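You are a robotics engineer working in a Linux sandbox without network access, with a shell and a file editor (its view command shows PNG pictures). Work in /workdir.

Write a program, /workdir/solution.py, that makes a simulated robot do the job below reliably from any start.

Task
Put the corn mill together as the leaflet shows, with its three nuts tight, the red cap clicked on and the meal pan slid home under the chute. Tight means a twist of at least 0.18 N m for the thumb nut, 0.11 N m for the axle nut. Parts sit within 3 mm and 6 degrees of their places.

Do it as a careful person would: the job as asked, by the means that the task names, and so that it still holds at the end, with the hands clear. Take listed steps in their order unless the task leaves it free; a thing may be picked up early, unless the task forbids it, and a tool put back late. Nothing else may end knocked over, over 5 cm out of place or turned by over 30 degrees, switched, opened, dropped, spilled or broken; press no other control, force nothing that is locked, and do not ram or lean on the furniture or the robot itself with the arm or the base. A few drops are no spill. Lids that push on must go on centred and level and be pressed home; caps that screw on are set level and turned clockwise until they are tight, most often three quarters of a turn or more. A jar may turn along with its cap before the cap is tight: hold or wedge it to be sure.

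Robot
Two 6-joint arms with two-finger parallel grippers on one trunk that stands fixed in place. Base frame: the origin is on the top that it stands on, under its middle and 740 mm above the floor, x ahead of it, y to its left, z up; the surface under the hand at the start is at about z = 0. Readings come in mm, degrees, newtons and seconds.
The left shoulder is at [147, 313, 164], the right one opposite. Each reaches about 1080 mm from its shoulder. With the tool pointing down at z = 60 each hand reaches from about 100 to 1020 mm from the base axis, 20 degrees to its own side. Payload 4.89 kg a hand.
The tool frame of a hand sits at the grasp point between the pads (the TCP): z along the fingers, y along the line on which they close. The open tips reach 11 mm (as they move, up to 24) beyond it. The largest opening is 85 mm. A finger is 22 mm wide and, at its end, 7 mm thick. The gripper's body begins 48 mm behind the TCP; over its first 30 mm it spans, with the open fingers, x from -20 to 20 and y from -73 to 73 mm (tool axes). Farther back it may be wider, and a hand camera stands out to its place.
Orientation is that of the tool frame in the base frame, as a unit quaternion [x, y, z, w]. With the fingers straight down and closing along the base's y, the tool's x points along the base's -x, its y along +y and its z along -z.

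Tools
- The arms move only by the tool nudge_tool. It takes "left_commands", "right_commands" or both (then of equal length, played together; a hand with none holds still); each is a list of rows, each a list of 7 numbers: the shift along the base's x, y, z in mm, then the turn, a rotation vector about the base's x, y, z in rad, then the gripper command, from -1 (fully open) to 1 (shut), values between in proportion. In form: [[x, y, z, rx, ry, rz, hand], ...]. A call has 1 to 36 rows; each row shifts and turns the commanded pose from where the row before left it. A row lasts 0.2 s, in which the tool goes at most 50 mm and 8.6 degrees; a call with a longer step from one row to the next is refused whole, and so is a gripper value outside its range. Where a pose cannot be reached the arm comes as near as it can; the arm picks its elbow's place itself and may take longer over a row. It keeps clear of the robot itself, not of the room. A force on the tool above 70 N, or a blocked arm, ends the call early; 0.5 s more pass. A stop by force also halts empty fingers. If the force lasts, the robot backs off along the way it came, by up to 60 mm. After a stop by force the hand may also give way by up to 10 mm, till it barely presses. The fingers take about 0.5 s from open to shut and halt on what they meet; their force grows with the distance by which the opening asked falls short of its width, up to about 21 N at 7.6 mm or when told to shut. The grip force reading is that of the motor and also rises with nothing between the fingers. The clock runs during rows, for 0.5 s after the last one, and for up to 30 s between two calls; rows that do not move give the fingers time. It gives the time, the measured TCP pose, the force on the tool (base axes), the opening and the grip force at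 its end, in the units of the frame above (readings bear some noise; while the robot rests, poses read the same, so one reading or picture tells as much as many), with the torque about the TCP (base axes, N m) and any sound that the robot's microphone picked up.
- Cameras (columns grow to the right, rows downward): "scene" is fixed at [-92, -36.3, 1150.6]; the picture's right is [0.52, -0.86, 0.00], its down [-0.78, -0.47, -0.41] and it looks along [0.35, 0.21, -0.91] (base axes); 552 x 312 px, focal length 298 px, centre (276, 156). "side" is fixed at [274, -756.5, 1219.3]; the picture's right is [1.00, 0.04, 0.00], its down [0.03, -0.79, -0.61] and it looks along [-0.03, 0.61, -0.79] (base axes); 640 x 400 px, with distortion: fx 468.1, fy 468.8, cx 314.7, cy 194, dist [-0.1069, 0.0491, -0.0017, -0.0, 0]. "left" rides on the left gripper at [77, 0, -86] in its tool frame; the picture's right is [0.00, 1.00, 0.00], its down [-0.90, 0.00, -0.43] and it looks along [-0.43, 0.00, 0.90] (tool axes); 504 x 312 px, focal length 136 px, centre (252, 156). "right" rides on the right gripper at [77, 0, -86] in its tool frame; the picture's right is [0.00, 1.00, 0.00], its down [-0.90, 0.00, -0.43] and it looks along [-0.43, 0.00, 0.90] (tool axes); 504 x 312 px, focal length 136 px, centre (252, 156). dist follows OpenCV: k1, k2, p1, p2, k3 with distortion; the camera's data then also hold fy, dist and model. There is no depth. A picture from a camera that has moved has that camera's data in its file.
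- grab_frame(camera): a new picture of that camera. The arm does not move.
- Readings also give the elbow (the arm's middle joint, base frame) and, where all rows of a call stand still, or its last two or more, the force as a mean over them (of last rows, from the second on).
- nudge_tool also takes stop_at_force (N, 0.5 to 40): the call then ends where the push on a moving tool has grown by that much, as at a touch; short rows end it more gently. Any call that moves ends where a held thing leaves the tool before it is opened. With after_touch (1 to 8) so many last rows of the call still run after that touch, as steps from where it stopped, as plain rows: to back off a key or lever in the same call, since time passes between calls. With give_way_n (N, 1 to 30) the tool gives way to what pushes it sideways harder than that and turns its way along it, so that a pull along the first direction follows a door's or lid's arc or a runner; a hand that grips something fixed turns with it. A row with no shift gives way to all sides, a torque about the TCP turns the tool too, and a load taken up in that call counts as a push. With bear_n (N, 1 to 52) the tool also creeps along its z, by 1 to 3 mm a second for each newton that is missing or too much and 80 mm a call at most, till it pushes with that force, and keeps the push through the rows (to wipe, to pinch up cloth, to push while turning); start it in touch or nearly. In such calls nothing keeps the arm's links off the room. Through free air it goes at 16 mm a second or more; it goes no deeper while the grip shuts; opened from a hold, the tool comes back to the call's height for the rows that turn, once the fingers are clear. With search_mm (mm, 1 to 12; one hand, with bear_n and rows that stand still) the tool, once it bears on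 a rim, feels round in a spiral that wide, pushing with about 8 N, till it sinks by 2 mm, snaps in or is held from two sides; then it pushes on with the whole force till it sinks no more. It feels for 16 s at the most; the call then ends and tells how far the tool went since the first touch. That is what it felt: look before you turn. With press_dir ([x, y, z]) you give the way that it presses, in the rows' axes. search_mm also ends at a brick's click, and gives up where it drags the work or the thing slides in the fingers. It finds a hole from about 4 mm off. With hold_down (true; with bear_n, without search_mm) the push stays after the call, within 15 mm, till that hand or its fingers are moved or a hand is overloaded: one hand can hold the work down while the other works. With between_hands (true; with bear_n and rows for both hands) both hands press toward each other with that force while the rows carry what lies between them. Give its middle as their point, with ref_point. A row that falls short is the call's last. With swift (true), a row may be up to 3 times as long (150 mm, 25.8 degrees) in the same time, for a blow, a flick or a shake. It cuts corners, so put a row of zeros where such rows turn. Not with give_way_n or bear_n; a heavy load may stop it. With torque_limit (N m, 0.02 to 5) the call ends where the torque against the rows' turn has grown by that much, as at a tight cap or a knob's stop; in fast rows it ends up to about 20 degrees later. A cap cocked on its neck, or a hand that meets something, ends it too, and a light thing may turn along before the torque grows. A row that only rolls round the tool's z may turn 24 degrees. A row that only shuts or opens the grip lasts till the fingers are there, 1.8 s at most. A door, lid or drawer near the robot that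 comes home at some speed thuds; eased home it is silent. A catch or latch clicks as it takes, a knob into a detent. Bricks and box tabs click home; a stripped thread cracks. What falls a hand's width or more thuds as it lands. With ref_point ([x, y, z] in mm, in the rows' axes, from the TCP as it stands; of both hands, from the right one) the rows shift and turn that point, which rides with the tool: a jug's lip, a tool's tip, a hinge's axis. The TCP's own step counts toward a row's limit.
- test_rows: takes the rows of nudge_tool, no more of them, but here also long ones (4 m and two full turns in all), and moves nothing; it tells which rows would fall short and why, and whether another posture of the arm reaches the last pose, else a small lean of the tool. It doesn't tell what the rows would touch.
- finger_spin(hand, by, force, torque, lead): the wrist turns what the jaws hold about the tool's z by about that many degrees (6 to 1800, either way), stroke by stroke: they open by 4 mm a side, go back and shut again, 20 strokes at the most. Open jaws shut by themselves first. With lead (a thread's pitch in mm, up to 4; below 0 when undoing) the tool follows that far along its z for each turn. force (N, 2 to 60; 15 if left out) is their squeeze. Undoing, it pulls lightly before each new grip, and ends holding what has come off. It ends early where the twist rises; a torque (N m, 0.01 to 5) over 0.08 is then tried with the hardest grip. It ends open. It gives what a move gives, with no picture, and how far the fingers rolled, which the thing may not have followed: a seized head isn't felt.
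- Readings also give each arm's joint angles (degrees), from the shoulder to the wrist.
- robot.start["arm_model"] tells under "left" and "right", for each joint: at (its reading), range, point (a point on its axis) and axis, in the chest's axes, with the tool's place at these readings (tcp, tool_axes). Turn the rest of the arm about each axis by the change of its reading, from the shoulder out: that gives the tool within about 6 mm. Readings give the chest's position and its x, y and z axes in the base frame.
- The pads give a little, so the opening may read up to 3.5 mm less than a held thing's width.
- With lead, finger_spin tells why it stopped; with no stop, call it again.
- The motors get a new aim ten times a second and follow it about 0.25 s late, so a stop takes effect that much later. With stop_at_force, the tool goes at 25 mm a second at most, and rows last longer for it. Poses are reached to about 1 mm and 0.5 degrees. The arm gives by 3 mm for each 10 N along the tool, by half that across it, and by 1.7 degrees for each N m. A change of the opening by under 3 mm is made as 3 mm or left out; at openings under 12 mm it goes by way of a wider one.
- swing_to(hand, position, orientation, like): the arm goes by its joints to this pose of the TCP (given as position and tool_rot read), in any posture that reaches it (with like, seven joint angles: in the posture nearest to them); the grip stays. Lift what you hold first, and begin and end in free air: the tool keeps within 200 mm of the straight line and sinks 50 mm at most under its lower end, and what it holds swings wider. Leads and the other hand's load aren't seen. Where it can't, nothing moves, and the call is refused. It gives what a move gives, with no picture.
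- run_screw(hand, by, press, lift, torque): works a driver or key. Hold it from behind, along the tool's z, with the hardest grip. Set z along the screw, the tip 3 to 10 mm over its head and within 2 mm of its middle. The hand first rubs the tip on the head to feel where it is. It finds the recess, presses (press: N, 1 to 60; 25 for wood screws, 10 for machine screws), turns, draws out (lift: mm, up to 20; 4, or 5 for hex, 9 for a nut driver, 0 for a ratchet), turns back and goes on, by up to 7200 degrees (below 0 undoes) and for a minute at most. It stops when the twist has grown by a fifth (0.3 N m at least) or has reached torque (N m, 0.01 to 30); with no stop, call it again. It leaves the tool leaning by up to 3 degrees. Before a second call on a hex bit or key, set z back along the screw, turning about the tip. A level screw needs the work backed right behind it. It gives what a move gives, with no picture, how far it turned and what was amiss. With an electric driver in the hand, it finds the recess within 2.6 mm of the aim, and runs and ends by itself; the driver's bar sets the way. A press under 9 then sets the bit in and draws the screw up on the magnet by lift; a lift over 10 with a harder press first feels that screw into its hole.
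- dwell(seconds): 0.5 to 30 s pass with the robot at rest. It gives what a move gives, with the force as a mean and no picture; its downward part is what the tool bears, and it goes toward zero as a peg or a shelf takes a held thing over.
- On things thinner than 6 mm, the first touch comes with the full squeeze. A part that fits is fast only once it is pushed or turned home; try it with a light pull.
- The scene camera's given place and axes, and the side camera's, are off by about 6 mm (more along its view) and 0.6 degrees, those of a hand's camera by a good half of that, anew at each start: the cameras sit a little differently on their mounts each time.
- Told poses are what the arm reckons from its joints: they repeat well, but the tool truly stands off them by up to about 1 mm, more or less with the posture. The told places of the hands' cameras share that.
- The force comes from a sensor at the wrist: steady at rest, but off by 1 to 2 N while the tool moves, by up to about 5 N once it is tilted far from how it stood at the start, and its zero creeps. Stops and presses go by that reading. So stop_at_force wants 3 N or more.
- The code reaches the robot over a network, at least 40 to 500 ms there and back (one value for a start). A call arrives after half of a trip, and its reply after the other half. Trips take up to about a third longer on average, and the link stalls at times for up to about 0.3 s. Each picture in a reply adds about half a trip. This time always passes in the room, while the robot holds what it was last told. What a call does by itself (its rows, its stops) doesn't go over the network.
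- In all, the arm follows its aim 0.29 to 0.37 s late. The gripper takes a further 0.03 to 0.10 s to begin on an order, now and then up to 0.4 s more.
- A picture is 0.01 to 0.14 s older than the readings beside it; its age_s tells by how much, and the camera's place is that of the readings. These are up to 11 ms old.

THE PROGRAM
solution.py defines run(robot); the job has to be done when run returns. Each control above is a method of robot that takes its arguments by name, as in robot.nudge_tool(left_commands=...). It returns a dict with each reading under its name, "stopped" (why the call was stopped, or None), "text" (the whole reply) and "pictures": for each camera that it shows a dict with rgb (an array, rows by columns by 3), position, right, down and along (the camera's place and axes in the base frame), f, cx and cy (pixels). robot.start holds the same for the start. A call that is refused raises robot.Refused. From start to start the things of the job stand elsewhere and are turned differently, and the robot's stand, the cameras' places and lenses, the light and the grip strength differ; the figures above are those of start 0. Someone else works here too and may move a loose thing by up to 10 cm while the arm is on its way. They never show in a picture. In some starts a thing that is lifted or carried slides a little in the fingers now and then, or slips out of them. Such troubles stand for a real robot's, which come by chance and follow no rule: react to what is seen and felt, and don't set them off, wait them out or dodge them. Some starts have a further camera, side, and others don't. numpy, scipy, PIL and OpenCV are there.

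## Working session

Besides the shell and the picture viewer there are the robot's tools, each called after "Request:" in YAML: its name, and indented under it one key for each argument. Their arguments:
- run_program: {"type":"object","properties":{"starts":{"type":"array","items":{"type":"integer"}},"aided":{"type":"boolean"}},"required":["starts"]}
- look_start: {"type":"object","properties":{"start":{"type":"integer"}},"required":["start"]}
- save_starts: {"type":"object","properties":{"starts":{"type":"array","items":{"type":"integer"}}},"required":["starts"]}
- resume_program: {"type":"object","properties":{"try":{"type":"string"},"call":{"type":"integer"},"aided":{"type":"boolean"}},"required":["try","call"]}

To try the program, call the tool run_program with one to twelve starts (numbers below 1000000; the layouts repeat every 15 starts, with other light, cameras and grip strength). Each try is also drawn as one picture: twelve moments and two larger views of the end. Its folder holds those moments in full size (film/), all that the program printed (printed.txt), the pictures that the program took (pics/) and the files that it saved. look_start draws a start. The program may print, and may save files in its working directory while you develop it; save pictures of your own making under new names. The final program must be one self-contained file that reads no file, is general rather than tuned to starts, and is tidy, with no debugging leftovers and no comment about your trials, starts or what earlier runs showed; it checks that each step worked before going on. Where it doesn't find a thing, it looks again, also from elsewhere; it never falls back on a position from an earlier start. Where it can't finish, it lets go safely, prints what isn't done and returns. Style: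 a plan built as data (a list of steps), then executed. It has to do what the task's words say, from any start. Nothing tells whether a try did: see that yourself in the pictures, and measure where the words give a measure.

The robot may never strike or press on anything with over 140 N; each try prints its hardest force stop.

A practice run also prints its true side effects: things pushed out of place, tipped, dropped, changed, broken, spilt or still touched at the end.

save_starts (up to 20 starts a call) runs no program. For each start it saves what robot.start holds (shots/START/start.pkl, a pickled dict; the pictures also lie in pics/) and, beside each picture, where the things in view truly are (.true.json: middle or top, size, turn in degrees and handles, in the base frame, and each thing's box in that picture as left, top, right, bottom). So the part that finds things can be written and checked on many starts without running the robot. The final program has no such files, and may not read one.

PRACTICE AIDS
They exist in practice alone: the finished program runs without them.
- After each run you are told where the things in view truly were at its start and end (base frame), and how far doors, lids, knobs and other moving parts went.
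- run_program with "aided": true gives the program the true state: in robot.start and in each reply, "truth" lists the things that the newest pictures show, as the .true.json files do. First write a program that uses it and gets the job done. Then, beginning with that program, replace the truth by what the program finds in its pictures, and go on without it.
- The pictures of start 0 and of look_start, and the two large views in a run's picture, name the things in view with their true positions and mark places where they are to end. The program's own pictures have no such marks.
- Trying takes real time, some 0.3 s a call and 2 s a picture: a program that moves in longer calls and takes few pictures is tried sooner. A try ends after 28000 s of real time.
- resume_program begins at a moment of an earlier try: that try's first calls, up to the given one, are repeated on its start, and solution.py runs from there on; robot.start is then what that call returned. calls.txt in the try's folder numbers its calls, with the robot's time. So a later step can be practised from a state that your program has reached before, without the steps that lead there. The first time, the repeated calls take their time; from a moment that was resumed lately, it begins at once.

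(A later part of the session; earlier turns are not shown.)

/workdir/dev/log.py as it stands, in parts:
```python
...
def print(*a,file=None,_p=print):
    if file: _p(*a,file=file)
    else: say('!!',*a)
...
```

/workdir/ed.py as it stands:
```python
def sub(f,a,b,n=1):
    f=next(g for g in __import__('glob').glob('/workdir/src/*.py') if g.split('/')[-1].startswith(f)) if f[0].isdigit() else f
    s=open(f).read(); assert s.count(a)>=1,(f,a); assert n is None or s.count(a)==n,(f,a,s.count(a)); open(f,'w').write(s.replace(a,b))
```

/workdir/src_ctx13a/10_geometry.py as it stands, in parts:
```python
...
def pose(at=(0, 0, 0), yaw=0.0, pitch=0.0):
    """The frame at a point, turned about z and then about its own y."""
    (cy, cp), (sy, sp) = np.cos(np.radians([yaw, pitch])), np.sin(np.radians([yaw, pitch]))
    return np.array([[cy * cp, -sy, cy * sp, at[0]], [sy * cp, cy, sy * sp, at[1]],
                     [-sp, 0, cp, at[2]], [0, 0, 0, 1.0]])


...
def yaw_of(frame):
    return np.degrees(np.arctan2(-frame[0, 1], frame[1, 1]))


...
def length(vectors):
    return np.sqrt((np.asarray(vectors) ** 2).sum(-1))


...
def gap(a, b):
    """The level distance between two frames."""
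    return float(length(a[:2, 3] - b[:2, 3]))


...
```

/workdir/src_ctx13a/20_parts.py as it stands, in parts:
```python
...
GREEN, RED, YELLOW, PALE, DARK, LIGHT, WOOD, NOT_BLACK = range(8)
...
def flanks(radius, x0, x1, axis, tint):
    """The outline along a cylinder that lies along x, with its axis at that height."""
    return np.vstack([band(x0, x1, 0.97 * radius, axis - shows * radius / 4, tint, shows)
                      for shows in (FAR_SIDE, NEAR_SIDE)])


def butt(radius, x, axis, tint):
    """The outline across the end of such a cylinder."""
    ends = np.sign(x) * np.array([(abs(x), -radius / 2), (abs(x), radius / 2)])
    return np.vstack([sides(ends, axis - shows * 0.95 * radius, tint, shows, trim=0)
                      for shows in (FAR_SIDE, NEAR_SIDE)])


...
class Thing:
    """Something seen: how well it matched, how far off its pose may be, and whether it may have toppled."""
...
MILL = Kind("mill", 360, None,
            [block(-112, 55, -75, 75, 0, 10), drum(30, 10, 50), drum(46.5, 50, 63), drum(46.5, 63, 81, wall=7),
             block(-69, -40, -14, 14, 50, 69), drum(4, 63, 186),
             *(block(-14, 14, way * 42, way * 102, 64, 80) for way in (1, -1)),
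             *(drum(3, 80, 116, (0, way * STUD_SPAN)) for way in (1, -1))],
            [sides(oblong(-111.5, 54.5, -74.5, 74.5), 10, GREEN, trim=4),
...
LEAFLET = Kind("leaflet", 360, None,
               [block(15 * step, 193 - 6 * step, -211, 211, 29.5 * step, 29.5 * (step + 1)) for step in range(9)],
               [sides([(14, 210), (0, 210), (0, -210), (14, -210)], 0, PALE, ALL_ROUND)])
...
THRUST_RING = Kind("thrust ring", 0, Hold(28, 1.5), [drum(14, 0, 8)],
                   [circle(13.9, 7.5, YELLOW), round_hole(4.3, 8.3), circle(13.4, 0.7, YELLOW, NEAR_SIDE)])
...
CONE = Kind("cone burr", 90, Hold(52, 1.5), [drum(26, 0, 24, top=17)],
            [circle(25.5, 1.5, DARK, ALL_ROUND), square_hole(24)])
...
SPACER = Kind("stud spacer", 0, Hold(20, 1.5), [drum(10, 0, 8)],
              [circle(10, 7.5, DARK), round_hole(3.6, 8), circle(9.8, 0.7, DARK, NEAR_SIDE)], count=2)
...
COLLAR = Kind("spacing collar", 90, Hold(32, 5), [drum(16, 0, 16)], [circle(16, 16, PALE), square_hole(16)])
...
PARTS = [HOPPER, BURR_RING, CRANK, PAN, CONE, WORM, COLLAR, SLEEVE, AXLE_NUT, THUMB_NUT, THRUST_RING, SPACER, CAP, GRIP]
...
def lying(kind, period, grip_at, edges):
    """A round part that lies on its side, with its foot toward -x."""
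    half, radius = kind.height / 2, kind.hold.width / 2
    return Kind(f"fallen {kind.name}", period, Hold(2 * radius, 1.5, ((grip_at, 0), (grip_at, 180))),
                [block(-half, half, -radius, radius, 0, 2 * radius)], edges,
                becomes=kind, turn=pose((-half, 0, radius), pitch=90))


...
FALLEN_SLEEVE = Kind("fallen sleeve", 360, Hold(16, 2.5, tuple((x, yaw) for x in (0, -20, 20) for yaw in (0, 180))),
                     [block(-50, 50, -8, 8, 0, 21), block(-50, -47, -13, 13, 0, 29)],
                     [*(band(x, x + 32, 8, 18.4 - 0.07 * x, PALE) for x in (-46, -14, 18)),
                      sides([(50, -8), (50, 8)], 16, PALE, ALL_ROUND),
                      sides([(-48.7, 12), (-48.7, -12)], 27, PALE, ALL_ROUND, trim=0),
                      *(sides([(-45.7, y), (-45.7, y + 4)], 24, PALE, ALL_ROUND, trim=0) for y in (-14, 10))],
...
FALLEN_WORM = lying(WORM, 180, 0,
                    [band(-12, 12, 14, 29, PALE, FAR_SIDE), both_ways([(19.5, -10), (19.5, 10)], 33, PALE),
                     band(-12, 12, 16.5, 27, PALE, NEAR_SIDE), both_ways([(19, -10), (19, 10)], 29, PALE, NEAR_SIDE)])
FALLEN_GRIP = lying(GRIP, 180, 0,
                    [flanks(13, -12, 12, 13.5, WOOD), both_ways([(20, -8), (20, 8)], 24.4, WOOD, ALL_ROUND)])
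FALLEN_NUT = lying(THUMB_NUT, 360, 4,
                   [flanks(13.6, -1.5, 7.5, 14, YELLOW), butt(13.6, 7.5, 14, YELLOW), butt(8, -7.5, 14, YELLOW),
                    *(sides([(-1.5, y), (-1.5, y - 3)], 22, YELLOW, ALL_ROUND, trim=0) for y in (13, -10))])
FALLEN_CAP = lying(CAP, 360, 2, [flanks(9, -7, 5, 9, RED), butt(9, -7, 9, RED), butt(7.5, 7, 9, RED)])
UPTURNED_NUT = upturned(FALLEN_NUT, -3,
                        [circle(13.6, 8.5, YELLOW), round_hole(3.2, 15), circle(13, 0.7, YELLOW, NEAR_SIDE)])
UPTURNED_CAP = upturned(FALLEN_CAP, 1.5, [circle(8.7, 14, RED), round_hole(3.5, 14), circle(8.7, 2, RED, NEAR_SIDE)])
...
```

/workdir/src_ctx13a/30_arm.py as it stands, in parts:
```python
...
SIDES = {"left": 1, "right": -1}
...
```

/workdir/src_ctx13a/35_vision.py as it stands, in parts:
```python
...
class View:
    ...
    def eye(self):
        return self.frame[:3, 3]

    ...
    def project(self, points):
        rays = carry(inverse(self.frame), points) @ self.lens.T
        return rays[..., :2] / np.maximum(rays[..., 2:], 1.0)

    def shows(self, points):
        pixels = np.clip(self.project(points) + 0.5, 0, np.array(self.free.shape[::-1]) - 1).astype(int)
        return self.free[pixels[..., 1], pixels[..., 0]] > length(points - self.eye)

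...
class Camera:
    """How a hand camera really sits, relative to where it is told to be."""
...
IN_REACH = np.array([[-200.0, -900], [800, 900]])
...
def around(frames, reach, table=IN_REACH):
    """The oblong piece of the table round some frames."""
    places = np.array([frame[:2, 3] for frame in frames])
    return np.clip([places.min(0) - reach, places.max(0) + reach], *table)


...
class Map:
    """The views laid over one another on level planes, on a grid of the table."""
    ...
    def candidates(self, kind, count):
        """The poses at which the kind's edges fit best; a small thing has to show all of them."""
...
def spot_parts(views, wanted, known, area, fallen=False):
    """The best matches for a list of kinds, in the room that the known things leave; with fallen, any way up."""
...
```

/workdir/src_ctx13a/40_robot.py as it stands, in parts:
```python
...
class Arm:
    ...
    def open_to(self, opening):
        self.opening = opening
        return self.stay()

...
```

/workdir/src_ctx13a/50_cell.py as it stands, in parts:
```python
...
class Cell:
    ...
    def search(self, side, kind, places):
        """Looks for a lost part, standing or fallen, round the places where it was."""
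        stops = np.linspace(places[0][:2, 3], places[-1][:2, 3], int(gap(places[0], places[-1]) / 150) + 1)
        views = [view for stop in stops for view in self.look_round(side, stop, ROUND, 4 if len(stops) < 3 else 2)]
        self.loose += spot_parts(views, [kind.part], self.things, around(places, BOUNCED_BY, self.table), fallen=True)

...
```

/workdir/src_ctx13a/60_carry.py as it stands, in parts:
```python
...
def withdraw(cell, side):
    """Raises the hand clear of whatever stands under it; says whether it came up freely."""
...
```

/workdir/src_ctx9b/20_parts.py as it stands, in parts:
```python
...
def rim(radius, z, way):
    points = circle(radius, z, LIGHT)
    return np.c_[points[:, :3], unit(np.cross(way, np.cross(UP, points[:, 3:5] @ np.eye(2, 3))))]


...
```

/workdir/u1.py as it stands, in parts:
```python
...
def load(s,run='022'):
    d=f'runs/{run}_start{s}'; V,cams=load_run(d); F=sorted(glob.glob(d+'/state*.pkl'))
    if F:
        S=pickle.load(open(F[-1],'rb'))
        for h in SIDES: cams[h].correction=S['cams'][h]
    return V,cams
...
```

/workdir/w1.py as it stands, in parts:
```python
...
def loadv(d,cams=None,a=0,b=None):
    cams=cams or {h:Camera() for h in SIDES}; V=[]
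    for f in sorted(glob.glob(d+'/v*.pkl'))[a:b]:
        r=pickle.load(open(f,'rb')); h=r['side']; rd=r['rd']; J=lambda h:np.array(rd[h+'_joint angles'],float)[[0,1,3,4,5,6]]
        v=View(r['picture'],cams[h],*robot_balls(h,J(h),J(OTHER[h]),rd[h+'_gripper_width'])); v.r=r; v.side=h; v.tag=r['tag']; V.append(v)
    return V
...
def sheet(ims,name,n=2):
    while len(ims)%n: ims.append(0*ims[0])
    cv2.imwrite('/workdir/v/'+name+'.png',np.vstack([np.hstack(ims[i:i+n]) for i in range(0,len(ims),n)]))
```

View /workdir/v/s181.png

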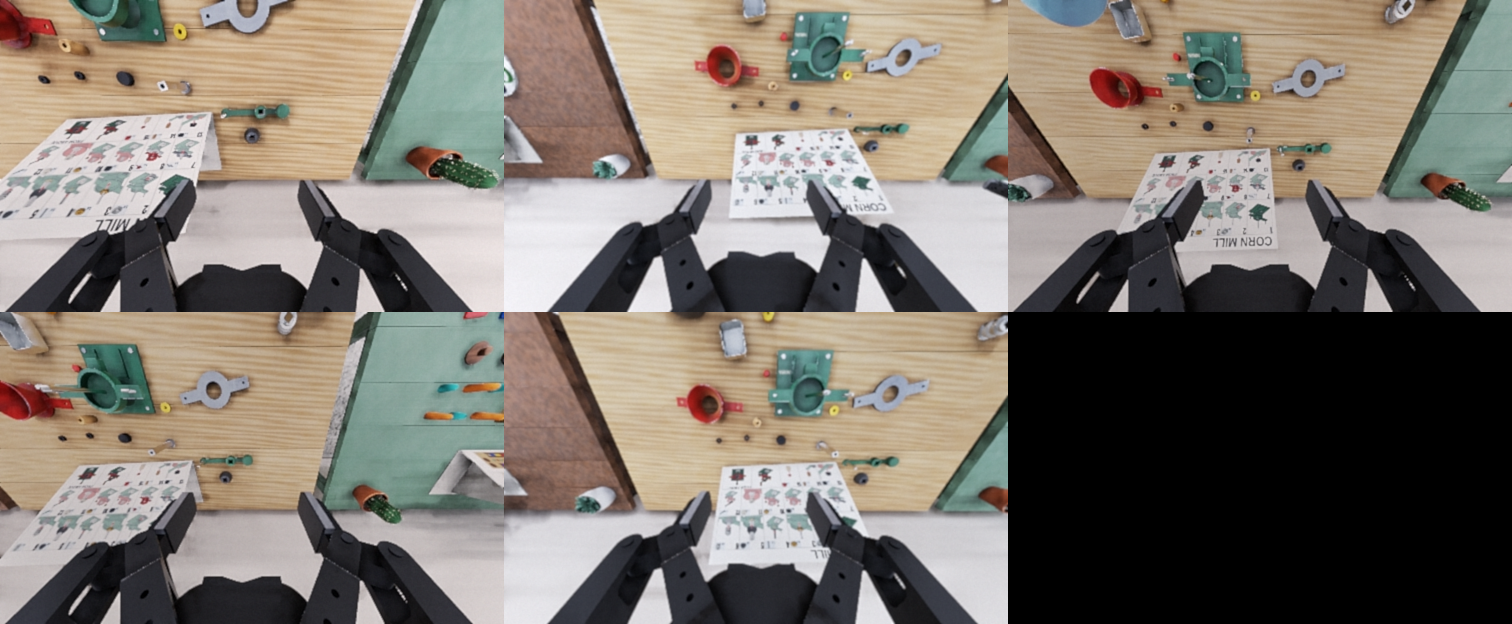

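```bash
cd /workdir; sed -n 186,352p src/35_vision.py; python - <<'EOF'
exec(open('/workdir/w1.py').read())
V=loadv('runs/044_start181')
for n in (2,3,4,5):
    table=Map(V[:n],4.0)
    print(n,[(t.pose[:2,3].round(),round(yaw_of(t.pose)),round(t.match,2)) for t in table.candidates(MILL,3)])
    print('   ',[(t.pose[:2,3].round().tolist(),round(yaw_of(t.pose)),round(t.match,2)) for t in table.candidates(LEAFLET,8)])
print([t for t in V[2].r['truth'] if t['name']=='leaflet'])
EOF
```

```text
def longest_run(flags):
    """Where the longest run of true flags begins and ends."""
    return max(np.flatnonzero(np.diff(np.r_[0, flags, 0])).reshape(-1, 2), key=np.ptp)


class Map:
    """The views laid over one another on level planes, on a grid of the table."""

    def __init__(self, views, cell, blockers=(), area=IN_REACH):
        self.views, self.cell, self.layers, self.corner = views, cell, {}, area[0]
        self.size = tuple(np.ceil((area[1] - area[0]) / cell).astype(int))
        self.weights = []
        for view in views:
            clear = cv2.erode(np.isinf(view.free).astype(np.uint8), np.ones((13, 13)))
            for corners in (corners for thing in blockers for corners in outlines(thing)):
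                cv2.fillConvexPoly(clear, cv2.convexHull(np.clip(view.project(corners), -3e3, 3e3).astype(np.int32)), 0)
            self.weights.append(clear * view.steepness ** 8 * np.float32(300 / max(view.eye[2], 200)) ** 2)
        columns, rows = np.meshgrid(*map(np.arange, self.size))
        ground = np.dstack([self.corner[0] + cell * columns, self.corner[1] + cell * rows, 5 + 0 * rows])
        self.free = depth_off(FEET, ground) > 12
        for thing in blockers:
            self.free &= depth_off(thing.kind.solids[:1], carry(inverse(thing.pose), ground)) > 6

    def overlay(self, z, amounts):
        """The mean at that height of an amount that is given for each view's pixels, and where it is seen at all."""
        total = np.zeros((*self.size[::-1], 2), np.float32)
        grid = np.array([[self.cell, 0, self.corner[0]], [0, self.cell, self.corner[1]], [0, 0, z], [0, 0, 1]])
        for view, weight, amount in zip(self.views, self.weights, amounts):
            total += cv2.warpPerspective(np.dstack([amount * weight, weight]).astype(np.float32),
                                         view.lens @ inverse(view.frame)[:3] @ grid, self.size,
                                         flags=cv2.INTER_LINEAR | cv2.WARP_INVERSE_MAP)
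        seen = total[..., 1] > 0.01
        return np.where(seen, total[..., 0] / (total[..., 1] + 1e-9), 0), seen

    def layer(self, z, tint):
        if (z, tint) not in self.layers:
            self.layers[z, tint] = self.overlay(z, (tinted(view.image, tint) for view in self.views))
        return self.layers[z, tint]

    def table_top(self):
        """The lower and the upper corner of the oblong whose rows and columns all show bare wood, less a margin."""
        bare, _ = self.overlay(0, (view.bare for view in self.views))
        wide = cv2.morphologyEx((bare > 0.6).astype(np.uint8), cv2.MORPH_OPEN, np.ones((int(30 / self.cell),) * 2))
        rows = longest_run(wide.sum(1) > 50 / self.cell)
        columns = longest_run(wide[slice(*rows)].sum(0) > 50 / self.cell)
        return self.corner + self.cell * np.c_[columns, rows] + [[40], [-40]]

    def contrast(self, edges, yaw, inset):
        """For each place, how much more of their tint lies inside than outside edges of one height and tint."""
        z, tint = edges[0, 2], int(edges[0, 5])
        amount, seen = self.layer(z, tint)
        half, score = int((length(edges[:, :2]).max() + inset) / self.cell) + 2, 0
        for way, unseen in ((1, 0), (-1, tinted(np.ones(3), tint) + 0.3)):
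            points = (edges[:, :2] - way * inset * edges[:, 3:5]) @ pose(yaw=yaw)[:2, :2].T
            columns, rows = np.round(points / self.cell).astype(int).T + half
            kernel = np.zeros((2 * half + 1,) * 2, np.float32)
            np.add.at(kernel, (rows, columns), way / len(edges))
            score += cv2.filter2D(amount + np.float32(unseen) * ~seen, -1, kernel, borderType=cv2.BORDER_REPLICATE)
        return score

    def candidates(self, kind, count):
        """The poses at which the kind's edges fit best; a small thing has to show all of them."""
        edges = kind.edges[kind.edges[:, 6] != NEAR_SIDE]
        groups = [edges[(edges[:, 2] == z) & (edges[:, 5] == tint)] for z, tint in np.unique(edges[:, [2, 5]], axis=0)]
        shares = np.array([len(group) / len(edges) for group in groups], np.float32)[:, None, None]
        span = length(edges[:, :2]).max()
        inset = np.clip(span / 25, 2.6, 6)
        best, best_yaw = np.full(self.size[::-1], -1.0), np.zeros(self.size[::-1])
        for yaw in np.arange(0, kind.period or 1, min(np.degrees(1.6 * inset / span), 15)):
            scores = np.array([self.contrast(group, yaw, inset) for group in groups])
            score = (np.clip(scores, 0, 1) ** shares).prod(0) if span < 60 else (scores * shares).sum(0)
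            best_yaw[score > best] = yaw
            best = np.maximum(best, score)
        best[~self.free] = -1
        found = []
        for _ in range(count):
            row, column = np.unravel_index(best.argmax(), best.shape)
            at = self.corner + self.cell * np.array([column, row])
            found.append(Thing(kind, pose((*at, 0), best_yaw[row, column]), best[row, column]))
            cv2.circle(best, (int(column), int(row)), int(max(span, 20) / self.cell), -1, -1)
        return found


def outlines(thing):
    """For each of a thing's solids, points whose hull encloses it."""
    ring = np.stack([np.cos(np.arange(12) * np.pi / 6), np.sin(np.arange(12) * np.pi / 6)], -1)
    for x, y, half_x, half_y, r0, r1, z0, z1, _ in thing.kind.solids:
        corners = (x, y) + np.sign(ring.round(3)) * (half_x, half_y)
        rims = [np.c_[corners + (radius + 2) * ring, np.full(12, z)] for radius, z in ((r0, z0), (r1, z1))]
        yield carry(thing.pose, np.vstack(rims))


def best_views(thing, views, count, others=()):
    """The views that show a thing largest and most from above."""
    middle, points = carry(thing.pose, (0, 0, thing.kind.height)), carry(thing.pose, thing.kind.edges[::5, :3])
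    worth = [(view.shows(points) & ~hidden(points, view.eye, others)).mean() * unit(view.eye - middle)[2] ** 2
             / length(view.eye - middle) for view in views]
    return [views[k] for k in np.argsort(worth)[::-1][:count] if worth[k] > 0.3 * max(worth)]


def crowd(a, b):
    """Whether two things would have to share room."""
    if gap(a.pose, b.pose) > a.kind.radius + b.kind.radius:
        return False
    small, large = sorted((a, b), key=lambda thing: thing.kind.radius)
    ground = small.kind.balls[small.kind.balls[:, 2] < 5, :3] * [1, 1, 0.6]
    return depth_off(large.kind.solids, carry(inverse(large.pose) @ small.pose, ground)).min() < 1


def spot_parts(views, wanted, known, area, fallen=False):
    """The best matches for a list of kinds, in the room that the known things leave; with fallen, any way up."""
    table, guesses = Map(views, 2.0, known, area), []
    for kind in [*dict.fromkeys(wanted), *(kind for kind in FALLEN if fallen and kind.part in wanted)]:
        candidates = table.candidates(kind, kind.count + (2 if kind.radius > 40 else 6))
        for guess, yaw in itertools.product(candidates, range(0, kind.period, 90) if kind.becomes else [0]):
            if guess.match > 0.05:
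                turned = replace(guess, pose=guess.pose @ pose(yaw=yaw), upset=fallen and guess.kind.part in STUBBY)
                guesses.append(fit(turned, best_views(guess, views, 4, known), standing(kind), known, reach=2))
    found, wanted = [], [kind.part for kind in wanted]
    for guess in sorted(guesses, key=lambda guess: -guess.match - 0.1 * (guess.kind.part.radius > 40)):
        if guess.match > FOUND and guess.kind.part in wanted and not any(crowd(guess, near) for near in found + known):
            found.append(guess)
            wanted.remove(guess.kind.part)
    return found


# ---------------------------------------------------------------- telling which way up a stubby part is

LIKE_ENOUGH, STANDING_BONUS = 0.8, 0.004


def correlation(look, drawing, blur):
    """How well a blurred drawing matches a slightly larger look, where it does so best."""
    blurred = cv2.GaussianBlur(drawing.astype(np.float32), (0, 0), blur)
    return cv2.matchTemplate(look.astype(np.float32), blurred, cv2.TM_CCOEFF_NORMED).max()


def resemblance(thing, view):
    """How well a stubby part matches its look in a view, both in outline and as lit from above with a dark bore."""
    solids, bore, tint = STUBBY[thing.kind.part]
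    frame = thing.pose @ thing.kind.upright
    middle, half = carry(frame, (0, 0, thing.kind.part.height / 2)), int(thing.kind.part.radius) + 7
    way = unit(middle - view.eye)
    aside = unit(np.cross(way, view.frame[:3, 1]))
    screen = middle + np.mgrid[-half:half + 1, -half:half + 1].T @ [aside, np.cross(way, aside)]
    inner = screen[3:-3, 3:-3, None]
    rays = carry(inverse(frame), inner + unit(inner - view.eye) * np.arange(-16, 16, 0.7)[:, None])
    depth = depth_off(solids, rays)
    hits = np.take_along_axis(rays, np.maximum(depth, 0).argmin(-1)[..., None, None], 2)[:, :, 0]
    facing_up = depth_off(solids, hits + frame[2, :3] / 2) - depth_off(solids, hits - frame[2, :3] / 2)
    cover = np.clip(0.5 - depth.min(-1), 0, 1)
    shade = cover * (depth_off([bore], hits) > 0) * (1 + facing_up)
    colours, pixel = view.colours(view.project(screen)), length(middle - view.eye) / view.lens[0, 0]
    return (correlation(colours @ TINTS[tint] / (colours.max(-1) + 0.05), cover, 0.8 * pixel)
            + correlation(tinted(colours, tint), shade, 1.45 * pixel)) / 2


def way_up(thing, views):
    """The stubby part put the way up and round that is most like its look in the views."""
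    part, choices = thing.kind.part, []
    for kind in (kind for kind in (part, *FALLEN) if kind.part is part):
        on_side = kind.becomes is part
        for yaw in range(0, 360, 15) if on_side else [0]:
            choice = Thing(kind, pose(thing.pose[:3, 3], yaw))
            choice.match = np.mean([resemblance(choice, view) for view in views]) + STANDING_BONUS * (not on_side)
            choices.append(choice)
    return max(choices, key=lambda choice: choice.match)
2 [(array([ 316., -116.]), 0, np.float64(0.33)), (array([ 336., -392.]), 81, np.float64(0.12)), (array([504., 180.]), 0, np.float64(0.09))]
    [([404.0, -756.0], 89, np.float64(0.43)), ([532.0, -172.0], 5, np.float64(0.41)), ([508.0, 524.0], -91, np.float64(0.38)), ([348.0, 316.0], 175, np.float64(0.3)), ([752.0, -408.0], 81, np.float64(0.28)), ([516.0, 52.0], 3, np.float64(0.24)), ([728.0, 48.0], -85, np.float64(0.23)), ([272.0, -28.0], -12, np.float64(0.22))]
3 [(array([ 304., -128.]), 0, np.float64(0.31)), (array([ 332., -392.]), 99, np.float64(0.12)), (array([764.,   0.]), -92, np.float64(0.09))]
    [([532.0, -172.0], 3, np.float64(0.42)), ([404.0, -756.0], 89, np.float64(0.41)), ([508.0, 524.0], -91, np.float64(0.3)), ([752.0, -408.0], 81, np.float64(0.26)), ([276.0, 320.0], -7, np.float64(0.25)), ([520.0, 52.0], 3, np.float64(0.24)), ([728.0, 56.0], -83, np.float64(0.22)), ([224.0, 48.0], -15, np.float64(0.22))]
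4 [(array([ 304., -128.]), 0, np.float64(0.32)), (array([ 332., -392.]), 99, np.float64(0.12)), (array([764.,   0.]), -92, np.float64(0.09))]
    [([404.0, -756.0], 89, np.float64(0.41)), ([532.0, -172.0], 3, np.float64(0.41)), ([396.0, 508.0], 89, np.float64(0.33)), ([764.0, 312.0], 0, np.float64(0.26)), ([752.0, -408.0], 81, np.float64(0.25)), ([520.0, 52.0], 3, np.float64(0.24)), ([728.0, 48.0], -85, np.float64(0.22)), ([540.0, -380.0], 0, np.float64(0.21))]
5 [(array([ 312., -116.]), 0, np.float64(0.23)), (array([ 332., -388.]), 147, np.float64(0.12)), (array([764.,   0.]), -92, np.float64(0.09))]
    [([536.0, -172.0], 3, np.float64(0.4)), ([396.0, 508.0], 89, np.float64(0.33)), ([404.0, -756.0], 89, np.float64(0.29)), ([636.0, -900.0], 0, np.float64(0.25)), ([764.0, 312.0], 0, np.float64(0.25)), ([752.0, -408.0], 81, np.float64(0.22)), ([520.0, 52.0], 3, np.float64(0.22)), ([540.0, -380.0], 0, np.float64(0.21))]
[]
```

```bash
cd /workdir; cat > w52.py <<'EOF'
import glob,pickle,re,collections
for d in sorted(glob.glob('runs/0[1-4]*')):
    try: L=open(d+'/log.txt').read().split('\n')
    except Exception: continue
    ev=[l for l in L if '!!' in l and ('left the tool' in l or 'did not come up' in l or 'left the fingers' in l or 'not gripped' in l)]
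    if not ev: continue
    fs=sorted(glob.glob(d+'/v*.pkl')); R=[]
    for f in fs:
        try: r=pickle.load(open(f,'rb')); R.append((r['rd']['clock'],r['truth']))
        except Exception: pass
    for l in ev:
        t=int(re.match(r'\[(\d+)',l).group(1)); name=l.split('!! ')[1].split(':')[0]
        m=re.search(r'the ([a-z ]+) (did not come|was not gripped|left the fingers)',l)
        if m and 'arm' not in m.group(1): name=m.group(1).replace('fallen ','')
        T=[]
        for c,tr in R:
            if t<c<t+40:
                T=[(x['centre'],x['foot_top_z'][0],x['tilt']) for x in tr if x['name']==name]
                if T: break
        thud=any('thud' in k and abs(int(re.match(r'\[(\d+)',k).group(1))-t)<5 for k in L if k.startswith('['))
        print(d[5:],name,'|',('carry' if 'left the tool' in l else 'lift' if 'come up' in l else 'grip' if 'gripped' in l else 'sink'),'thud' if thud else '',[(x[1],x[2]) for x in T])
EOF
python w52.py 2>&1 | sort -k2,3 | cut -c1-150
```

```text
032_start74 axle nut | lift  [(0.0, 180)]
044_start178 burr ring | grip  [(0.0, 0)]
044_start187 burr ring | lift  [(0.0, 0)]
022_start54 cone burr | grip  [(0.0, 0)]
022_start54 cone burr | grip  [(0.0, 0)]
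022_start54 cone burr | grip  [(0.0, 0)]
022_start54 cone burr | grip  []
030_start105 cone burr | lift  [(0.0, 0)]
032_start139 cone burr | lift  [(0.0, 0)]
044_start180 cone burr | carry thud [(80.0, 0)]
030_start114 corn hopper | grip  [(0.0, 0)]
044_start187 corn hopper | carry  [(-3.0, 6)]
019_start44 feed worm | grip  [(0.0, 0)]
022_start46 feed worm | grip  [(0.0, 0)]
022_start46 feed worm | grip  [(0.0, 0)]
022_start46 feed worm | grip  [(0.0, 0)]
022_start46 feed worm | grip  [(0.0, 0)]
022_start46 feed worm | grip  [(0.0, 0)]
022_start46 feed worm | grip  [(0.0, 0)]
022_start46 feed worm | grip  [(0.0, 0)]
022_start46 feed worm | grip  [(0.0, 0)]
022_start46 feed worm | grip  []
030_start109 feed worm | lift  [(0.0, 0)]
030_start111 feed worm | grip  [(0.0, 0)]
032_start74 feed worm | lift  [(0.0, 0)]
032_start78 feed worm | grip  [(0.0, 0)]
032_start78 feed worm | lift  [(0.0, 0)]
030_start113 grip cap | grip  [(0.0, 0)]
033_start66 grip cap | carry  [(0.0, 180)]
033_start66 grip cap | grip  [(-3.0, 86)]
033_start66 grip cap | grip  [(0.0, 0)]
033_start67 grip cap | lift  [(0.0, 0)]
033_start69 grip cap | grip  [(0.0, 0)]
034_start75 grip cap | carry thud [(0.0, 180)]
034_start77 grip cap | carry thud [(-4.0, 88)]
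022_start57 meal pan | grip  [(0.0, 0)]
027_start60 meal pan | grip  [(0.0, 0)]
044_start187 meal pan | lift  [(0.0, 0)]
027_start62 mill crank | carry thud [(0.0, 0)]
019_start40 square drive sleeve | lift  [(0.0, 0)]
027_start69 square drive sleeve | carry thud [(-7.0, 94)]
027_start72 square drive sleeve | lift  [(-9.0, 92)]
027_start72 square drive sleeve | lift  [(0.0, 0)]
028_start76 square drive sleeve | lift  [(-7.0, 94)]
028_start78 square drive sleeve | lift  []
030_start108 square drive sleeve | lift  [(0.0, 0)]
034_start70 square drive sleeve | lift  [(0.0, 0)]
034_start72 square drive sleeve | lift  [(0.0, 0)]
030_start108 stud spacer | grip  [(0.0, 0), (0.0, 0)]
030_start129 stud spacer | grip  [(97.0, 0), (0.0, 0)]
044_start186 stud spacer | carry thud [(0.0, 0), (-3.0, 90)]
022_start45 thrust ring | grip  [(0.0, 0)]
022_start49 thrust ring | grip  [(0.0, 0)]
039_start161 thrust ring | carry thud [(0.0, 0)]
044_start187 thrust ring | grip  [(0.0, 0)]
019_start40 thumb nut | carry  [(105.0, 0), (105.0, 0)]
019_start44 thumb nut | lift  [(0.0, 0), (0.0, 0)]
022_start48 thumb nut | lift  [(0.0, 0), (0.0, 0)]
022_start49 thumb nut | grip  [(105.0, 0), (0.0, 0)]
022_start52 thumb nut | grip  [(0.0, 0), (0.0, 0)]
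027_start66 thumb nut | lift  [(0.0, 0), (105.0, 0)]
030_start109 thumb nut | carry thud [(105.0, 0), (0.0, 0)]
030_start109 thumb nut | carry thud [(105.0, 0), (0.0, 180)]
032_start139 thumb nut | lift  [(0.0, 0), (0.0, 0)]
032_start73 thumb nut | lift  [(0.0, 0), (0.0, 0)]
032_start74 thumb nut | lift  [(0.0, 0), (0.0, 0)]
033_start62 thumb nut | lift  [(0.0, 0), (0.0, 0)]
033_start62 thumb nut | lift  [(0.0, 0), (0.0, 0)]
033_start66 thumb nut | lift thud [(0.0, 0), (0.0, 180)]
034_start73 thumb nut | carry thud [(0.0, 0), (-1.0, 90)]
034_start73 thumb nut | lift  [(0.0, 0), (-1.0, 90)]
034_start79 thumb nut | lift thud [(0.0, 180), (0.0, 0)]
```

```bash
cd /workdir; python - <<'EOF'
exec(open('/workdir/w1.py').read())
S=pickle.load(open('runs/044_start186/state08.pkl','rb')); cams={h:Camera() for h in SIDES}
for h in SIDES: cams[h].correction=S['cams'][h]
V=loadv('runs/044_start186',cams); ims=[]
def crop(v,p,half=40,k=5):
    c=v.project(np.array([p],float))[0]; im=np.asarray(v.r['picture']['rgb'])[...,::-1]
    M=np.array([[k,0,half*k-k*c[0]],[0,k,half*k-k*c[1]]]); return cv2.warpAffine(im,M,(2*half*k,2*half*k),flags=cv2.INTER_CUBIC)
for i,v in enumerate(V):
    if v.r['rd']['clock']>415 and v.shows(np.array([[477,-8,10.]]))[0] and length(v.eye-[477,-8,10])<300:
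        im=crop(v,(477,-8,10),25,4); cv2.putText(im,f"{i} {length(v.eye-[477,-8,10]):.0f}",(2,14),0,.5,(255,0,255),2); ims.append(im)
sheet(ims[:14],'s186',7); print([t for t in V[-1].r['truth'] if 'spacer' in t['name']])
S=pickle.load(open('runs/044_start180/state03.pkl','rb'))
for h in SIDES: cams[h].correction=S['cams'][h]
V=loadv('runs/044_start180',cams); ims=[]
for i,v in enumerate(V):
    p=np.array([265,169,92.])
    if v.r['rd']['clock']>276 and v.shows(p[None])[0] and length(v.eye-p)<330:
        im=crop(v,p,50,2); cv2.putText(im,f"{i} {length(v.eye-p):.0f}",(2,14),0,.5,(255,0,255),2); ims.append(im); T=[t for t in v.r['truth'] if 'cone' in t['name']]
sheet(ims[:14],'s180',7); print(T)
a,b=cv2.imread('v/s186.png'),cv2.imread('v/s180.png'); cv2.imwrite('v/s186.png',np.vstack([a,b]))
EOF
```

```text
[{'name': 'stud spacer', 'centre': [310.0, 68.0, 101.0], 'size': [20.0, 19.0, 8.0], 'yaw': 26.0, 'tilt': 0, 'foot_top_z': [97.0, 105.0]}, {'name': 'stud spacer', 'centre': [477.0, -8.0, 10.0], 'size': [20.0, 19.0, 8.0], 'yaw': 98.0, 'tilt': 90, 'foot_top_z': [-3.0, 22.0]}]
[{'name': 'cone burr', 'centre': [265.0, 169.0, 92.0], 'size': [52.0, 52.0, 24.0], 'yaw': 74.0, 'tilt': 0, 'foot_top_z': [80.0, 104.0]}]
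```

View /workdir/v/s186.png

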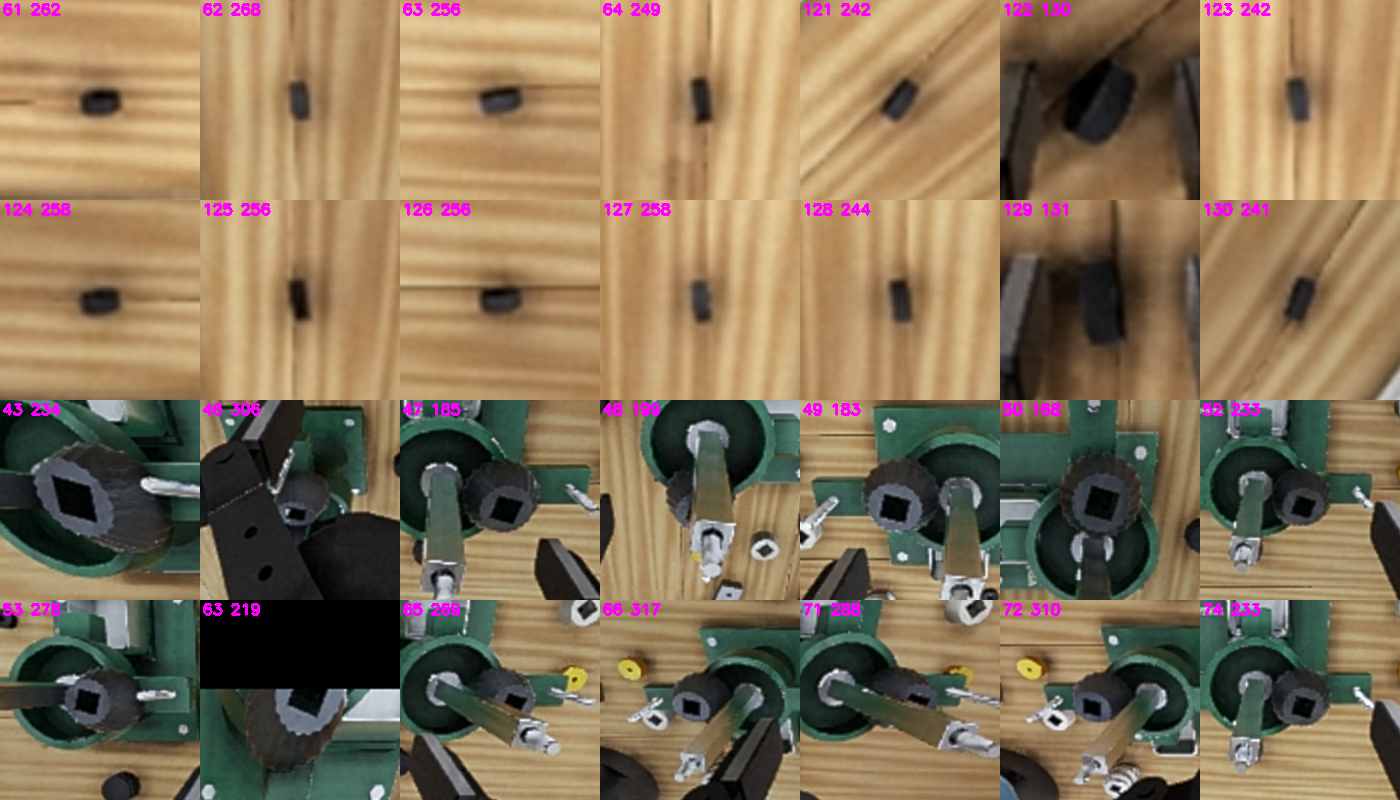

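```bash
cd /workdir; cat > e13c.py <<'EOF'
from ed import sub
sub('50','''            if mill.match > (0.33 if side else 0.2) and leaflets and leaflets[0].match > 0.5:
''','''            if mill.match > (0.33 if side else 0.14) and leaflets and leaflets[0].match > (0.5 if side else 0.25):
''')
sub('70','''    for over in overs[np.tile(order, 2)]:
        arm.open_to(opening)
''','''    for over in overs[np.tile(order, 2)]:
        arm.open_to(opening)
        withdraw(cell, side)
''')
sub('70','''            return over
        withdraw(cell, side)
''','''            return over
''')
sub('35','''    """The views laid over one another on level planes, on a grid of the table."""

    def __init__(self, views, cell, blockers=(), area=IN_REACH):
        self.views, self.cell, self.layers, self.corner = views, cell, {}, area[0]
''','''    """The views laid over one another on level planes, on a grid of the table or of a floor above it."""

    def __init__(self, views, cell, blockers=(), area=IN_REACH, floor=0.0):
        self.views, self.cell, self.layers, self.corner, self.floor = views, cell, {}, area[0], floor
''')
sub('35','''        grid = np.array([[self.cell, 0, self.corner[0]], [0, self.cell, self.corner[1]], [0, 0, z], [0, 0, 1]])
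''','''        grid = np.c_[self.cell * np.eye(4, 2), (*self.corner, self.floor + z, 1)]
''')
sub('35',"pose((*at, 0), best_yaw[row, column])","pose((*at, self.floor), best_yaw[row, column])")
sub('35','''def spot_parts(views, wanted, known, area, fallen=False):''','''def spot_parts(views, wanted, known, area, fallen=False, floor=0.0):''')
sub('35',"Map(views, 2.0, known, area), []","Map(views, 2.0, () if floor else known, area, floor), []")
sub('20','''def lying(kind, period, grip_at, edges):
    """A round part that lies on its side, with its foot toward -x."""
''','''def lying(kind, period, grip_at, edges, drop=0.0):
    """A round part that lies on its side, with its foot toward -x; the pads may stand out over its foot by drop."""
''')
sub('20',"turn=pose((-half, 0, radius), pitch=90))","turn=pose((-half - drop, 0, radius), pitch=90))")
sub('20','''def upturned(''','''def on_rim(kind, grip_at, drop, tint):
    """A plain ring that stands on its rim."""
    half, radius = kind.height / 2, kind.hold.width / 2
    return lying(kind, 180, grip_at, [flanks(radius, -half, half, radius, tint),
                                      *(butt(radius, x, radius, tint) for x in (half, -half))], drop)


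def upturned(''')
sub('20','''FALLEN = [FALLEN_SLEEVE, FALLEN_WORM, FALLEN_GRIP, FALLEN_NUT, FALLEN_CAP, UPTURNED_NUT, UPTURNED_CAP]
''','''FALLEN = [FALLEN_SLEEVE, FALLEN_WORM, FALLEN_GRIP, FALLEN_NUT, FALLEN_CAP, UPTURNED_NUT, UPTURNED_CAP,
          on_rim(SPACER, 1, 6, DARK), on_rim(THRUST_RING, 4, 3, YELLOW), on_rim(COLLAR, 4, 0, PALE)]
''')
EOF
python e13c.py; cat > w53.py <<'EOF'
exec(open('/workdir/w1.py').read()); import time
KINDS={k.name:k for k in PARTS}
def show(T): return [(t.kind.name,t.pose[:3,3].round().tolist(),round(yaw_of(t.pose)),round(float(t.match),2)) for t in T]
def state(d,n):
    S=pickle.load(open(f'runs/{d}/state{n:02d}.pkl','rb')); cams={h:Camera() for h in SIDES}
    for h in SIDES: cams[h].correction=S['cams'][h]
    fixed=[Thing(MILL,S['mill'],doubt=0),Thing(LEAFLET,S['leaflet'],doubt=3)]+[Thing(KINDS[n],p,doubt=0) for n,p in S['fitted']]
    loose=[Thing(KINDS[n],p,m) for n,p,m in S['loose'] if n in KINDS]
    return S,loadv('runs/'+d,cams),fixed,loose
if __name__=='__main__':
    S,V,fixed,loose=state('044_start186',7); loose=[t for t in loose if gap(t.pose,pose((466,-39,0)))>10]
    W=[v for v in V if 415<v.r['rd']['clock']<462]; print(len(W),[v.eye.round().tolist() for v in W])
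    print(show(spot_parts(W,[SPACER],fixed+loose,around([pose((466,-39,0)),pose((378,30,0))],220,S['table']),True)))
    area=around([S['mill']],125)
    for fl in (10,80,92,97):
        t=time.time(); print(fl,show(spot_parts(W,[SPACER],fixed+loose,area,fl==10,fl)),time.time()-t)
    S,V,fixed,loose=state('044_start180',3); loose=[t for t in loose if t.kind is not CONE]
    W=[v for v in V if 276<v.r['rd']['clock'] and v.tag!='survey']; print(len(W),[v.eye.round().tolist() for v in W])
    print(show(spot_parts(W,[CONE],fixed+loose,around([pose((350,340,0)),pose((261,131,0))],220,S['table']),True)))
    area=around([S['mill']],125)
    for fl in (10,80,92,97):
        t=time.time(); print(fl,show(spot_parts(W,[CONE],fixed+loose,area,fl==10,fl)),time.time()-t)
EOF
python w53.py
```

```text
4 [[391.0, -39.0, 256.0], [465.0, -115.0, 256.0], [542.0, -41.0, 256.0], [467.0, 37.0, 254.0]]
[('fallen stud spacer', [477.0, -8.0, 0.0], 11, 0.83)]
10 [] 0.7719120979309082
80 [] 0.21674370765686035
92 [] 0.18062615394592285
97 [] 0.16751766204833984
8 [[274.0, 337.0, 255.0], [353.0, 261.0, 254.0], [428.0, 340.0, 255.0], [349.0, 414.0, 254.0], [185.0, 129.0, 254.0], [263.0, 53.0, 254.0], [339.0, 132.0, 255.0], [260.0, 207.0, 255.0]]
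[]
10 [] 0.3768737316131592
80 [('cone burr', [265.0, 169.0, 80.0], 78, 0.37)] 0.3984375
92 [] 0.3770103454589844
97 [] 0.3851325511932373
```

```bash
cd /workdir; grep -A14 "PICK axle nut" runs/032_start74/log.txt | cut -c1-200 | head -40; cat > w54.py <<'EOF'
exec(open('/workdir/w53.py').read().split("if __name__")[0])
def crop(v,p,half=40,k=5):
    c=v.project(np.array([p],float))[0]; im=np.asarray(v.r['picture']['rgb'])[...,::-1]
    M=np.array([[k,0,half*k-k*c[0]],[0,k,half*k-k*c[1]]]); return cv2.warpAffine(im,M,(2*half*k,2*half*k),flags=cv2.INTER_CUBIC)
ims=[]
for d in ('032_start74','044_start184'):
    S,V,fixed,loose=state(d,13)
    for i,v in enumerate(V):
        if 'axle' in v.tag:
            for t in v.r['truth']:
                if t['name']=='axle nut':
                    im=crop(v,t['centre'],33,3); cv2.putText(im,f"{i} {t['tilt']} {length(v.eye-t['centre']):.0f}",(2,14),0,.5,(255,0,255),2); ims.append(im)
sheet(ims[:21],'s74',7)
EOF
python w54.py
```

```text
[132] PICK axle nut [ 157. -149.] right lean 0 worth 13.6 park 45 call 51
[142]   lifted w 33.3 held [-0.12  0.   27.33] true-est [-1.  -0.2 -0.4] yaw 0.0 tilt 0/0.0
[142]     SOUND heard: thud ['heard']
[152] DROP axle nut natural row 0 at [ 181. -134.  172.] ([157.0, -147.0, 10.0], 168.0, 0)
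[152] !! axle nut: dropped
[157] PICK axle nut [ 157. -147.] right lean 0 worth 14.2 park 45 call 66
[166]   lifted w 34.0 held [ 0.34  0.   29.61] true-est [-1.3 -0.2 -0.6] yaw 0.0 tilt 0/0.4
[166]     SOUND heard: thud ['heard']
[174] DROP axle nut natural row 0 at [ 181. -131.  173.] ([156.0, -145.0, 10.0], 167.0, 0)
[174] !! axle nut: dropped
[188] PICK axle nut [ 156. -145.] left lean 0 worth 12.6 park 45 call 82
[197]   lifted w 34.0 held [ 0.    0.   29.19] true-est [ 0.4 -0.4 -0.4] yaw 0.0 tilt 0/0.0
[205] DROP axle nut natural row 0 at [ 185. -139.  171.] ([154.0, -147.0, 10.0], 167.0, 0)
[205] !! axle nut: dropped
[215] PICK axle nut [ 154. -147.] left lean 0 worth 14.0 park 45 call 97
[224] !! axle nut: the axle nut did not come up with the hand
[322] PICK axle nut [181. -88.] right lean 0 worth 9.7 park 45 call 137
[327] !! axle nut: the axle nut is not between the fingers
[334] PICK axle nut [183. -89.] right lean 0 worth 9.1 park 45 call 145
[338] !! axle nut: the axle nut is not between the fingers
[355] PICK axle nut [182. -89.] left lean 0 worth 7.9 park 10 call 154
[359] !! axle nut: the axle nut is not between the fingers
[371] PICK axle nut [182. -90.] left lean 0 worth 9.0 park 10 call 162
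[380]   lifted w 32.6 held [ 0.32  0.   27.97] true-est [0.  0.  0.8] yaw 0.0 tilt 179/0.0
[396] PICK cone burr [446.  16.] left lean 0 worth 12.9 park 10 call 177
[406]   lifted w 52.0 held [-0.3   0.   22.11] true-est [ 0.7 -0.6  0.2] yaw 1.7 tilt 0/0.1
[406]     SOUND heard: thud ['heard']
[418] DROP cone burr natural row 0 at [421.  -5. 173.] ([444.0, 15.0, 12.0], 24.0, 0)
[418] !! cone burr: dropped
[422] PICK cone burr [444.  15.] left lean 0 worth 13.0 park 10 call 192
[432]   lifted w 51.7 held [ 0.   0.  22.2] true-est [ 1.9 -0.5  0.9] yaw -0.0 tilt 0/0.0
[432]     SOUND heard: thud ['heard']
[440] DROP cone burr natural row 0 at [422.  -7. 173.] ([443.0, 13.0, 12.0], 16.0, 0)
[440] !! cone burr: dropped
[450] PICK cone burr [443.  13.] right lean 0 worth 12.0 park 10 call 208
[459]   lifted w 51.7 held [-0.22  0.   21.67] true-est [1.5 0.3 0.1] yaw 0.6 tilt 0/0.0
[459]     SOUND heard: thud ['heard']Traceback (most recent call last):
  File "/workdir/w54.py", line 7, in <module>
    S,V,fixed,loose=state(d,13)
                    ~~~~~^^^^^^
  File "<string>", line 5, in state
FileNotFoundError: [Errno 2] No such file or directory: 'runs/032_start74/state13.pkl'
```

View /workdir/v/s74.png

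```text
The path /workdir/v/s74.png does not exist. Please provide a valid path.
```

```bash
cd /workdir; sed -i "s/    S,V,fixed,loose=state(d,13)/    V=loadv('runs\/'+d)/" w54.py; sed -i "s/sheet(ims\[:21\]/print(len(ims)); sheet(ims[-28:]/" w54.py; python w54.py; cat dev/*.py | grep -n "DROP" | head; ls dev
```

```text
41
349:                say('DROP',kind.name,'row',k,'from',start[:2,3].round(),'at',at[:3,3].round(),t and (t['centre'],t['yaw'],t['tilt']))
364:    if G['drops']>DROPS:
373:    say('DROP',kind.name,'row',k,'at',(path[k]@arm.load.pose)[:3,3].round())
395:DROPS=3; ROWS=[1,2,3,4]; ORDER=[CAP,THUMB_NUT,GRIP,SLEEVE]
414:    forced=G['drops']>DROPS
427:    say('DROP',kind.name,'forced' if forced else 'natural','row',k,'at',at.round(),t and (t['centre'],t['yaw'],t['tilt']))
446:DROPS=3; ROWS=[0,1,2,3]; ORDER=[AXLE_NUT,CONE,CAP,WORM,COLLAR,THUMB_NUT,GRIP]
e1.py
log.py
rec.py
state.py
x1.py
x11.py
x2.py
x3.py
x4.py
x5.py
x6.py
x7.py
x7a.py
x8.py
x9.py
x_base.py
```

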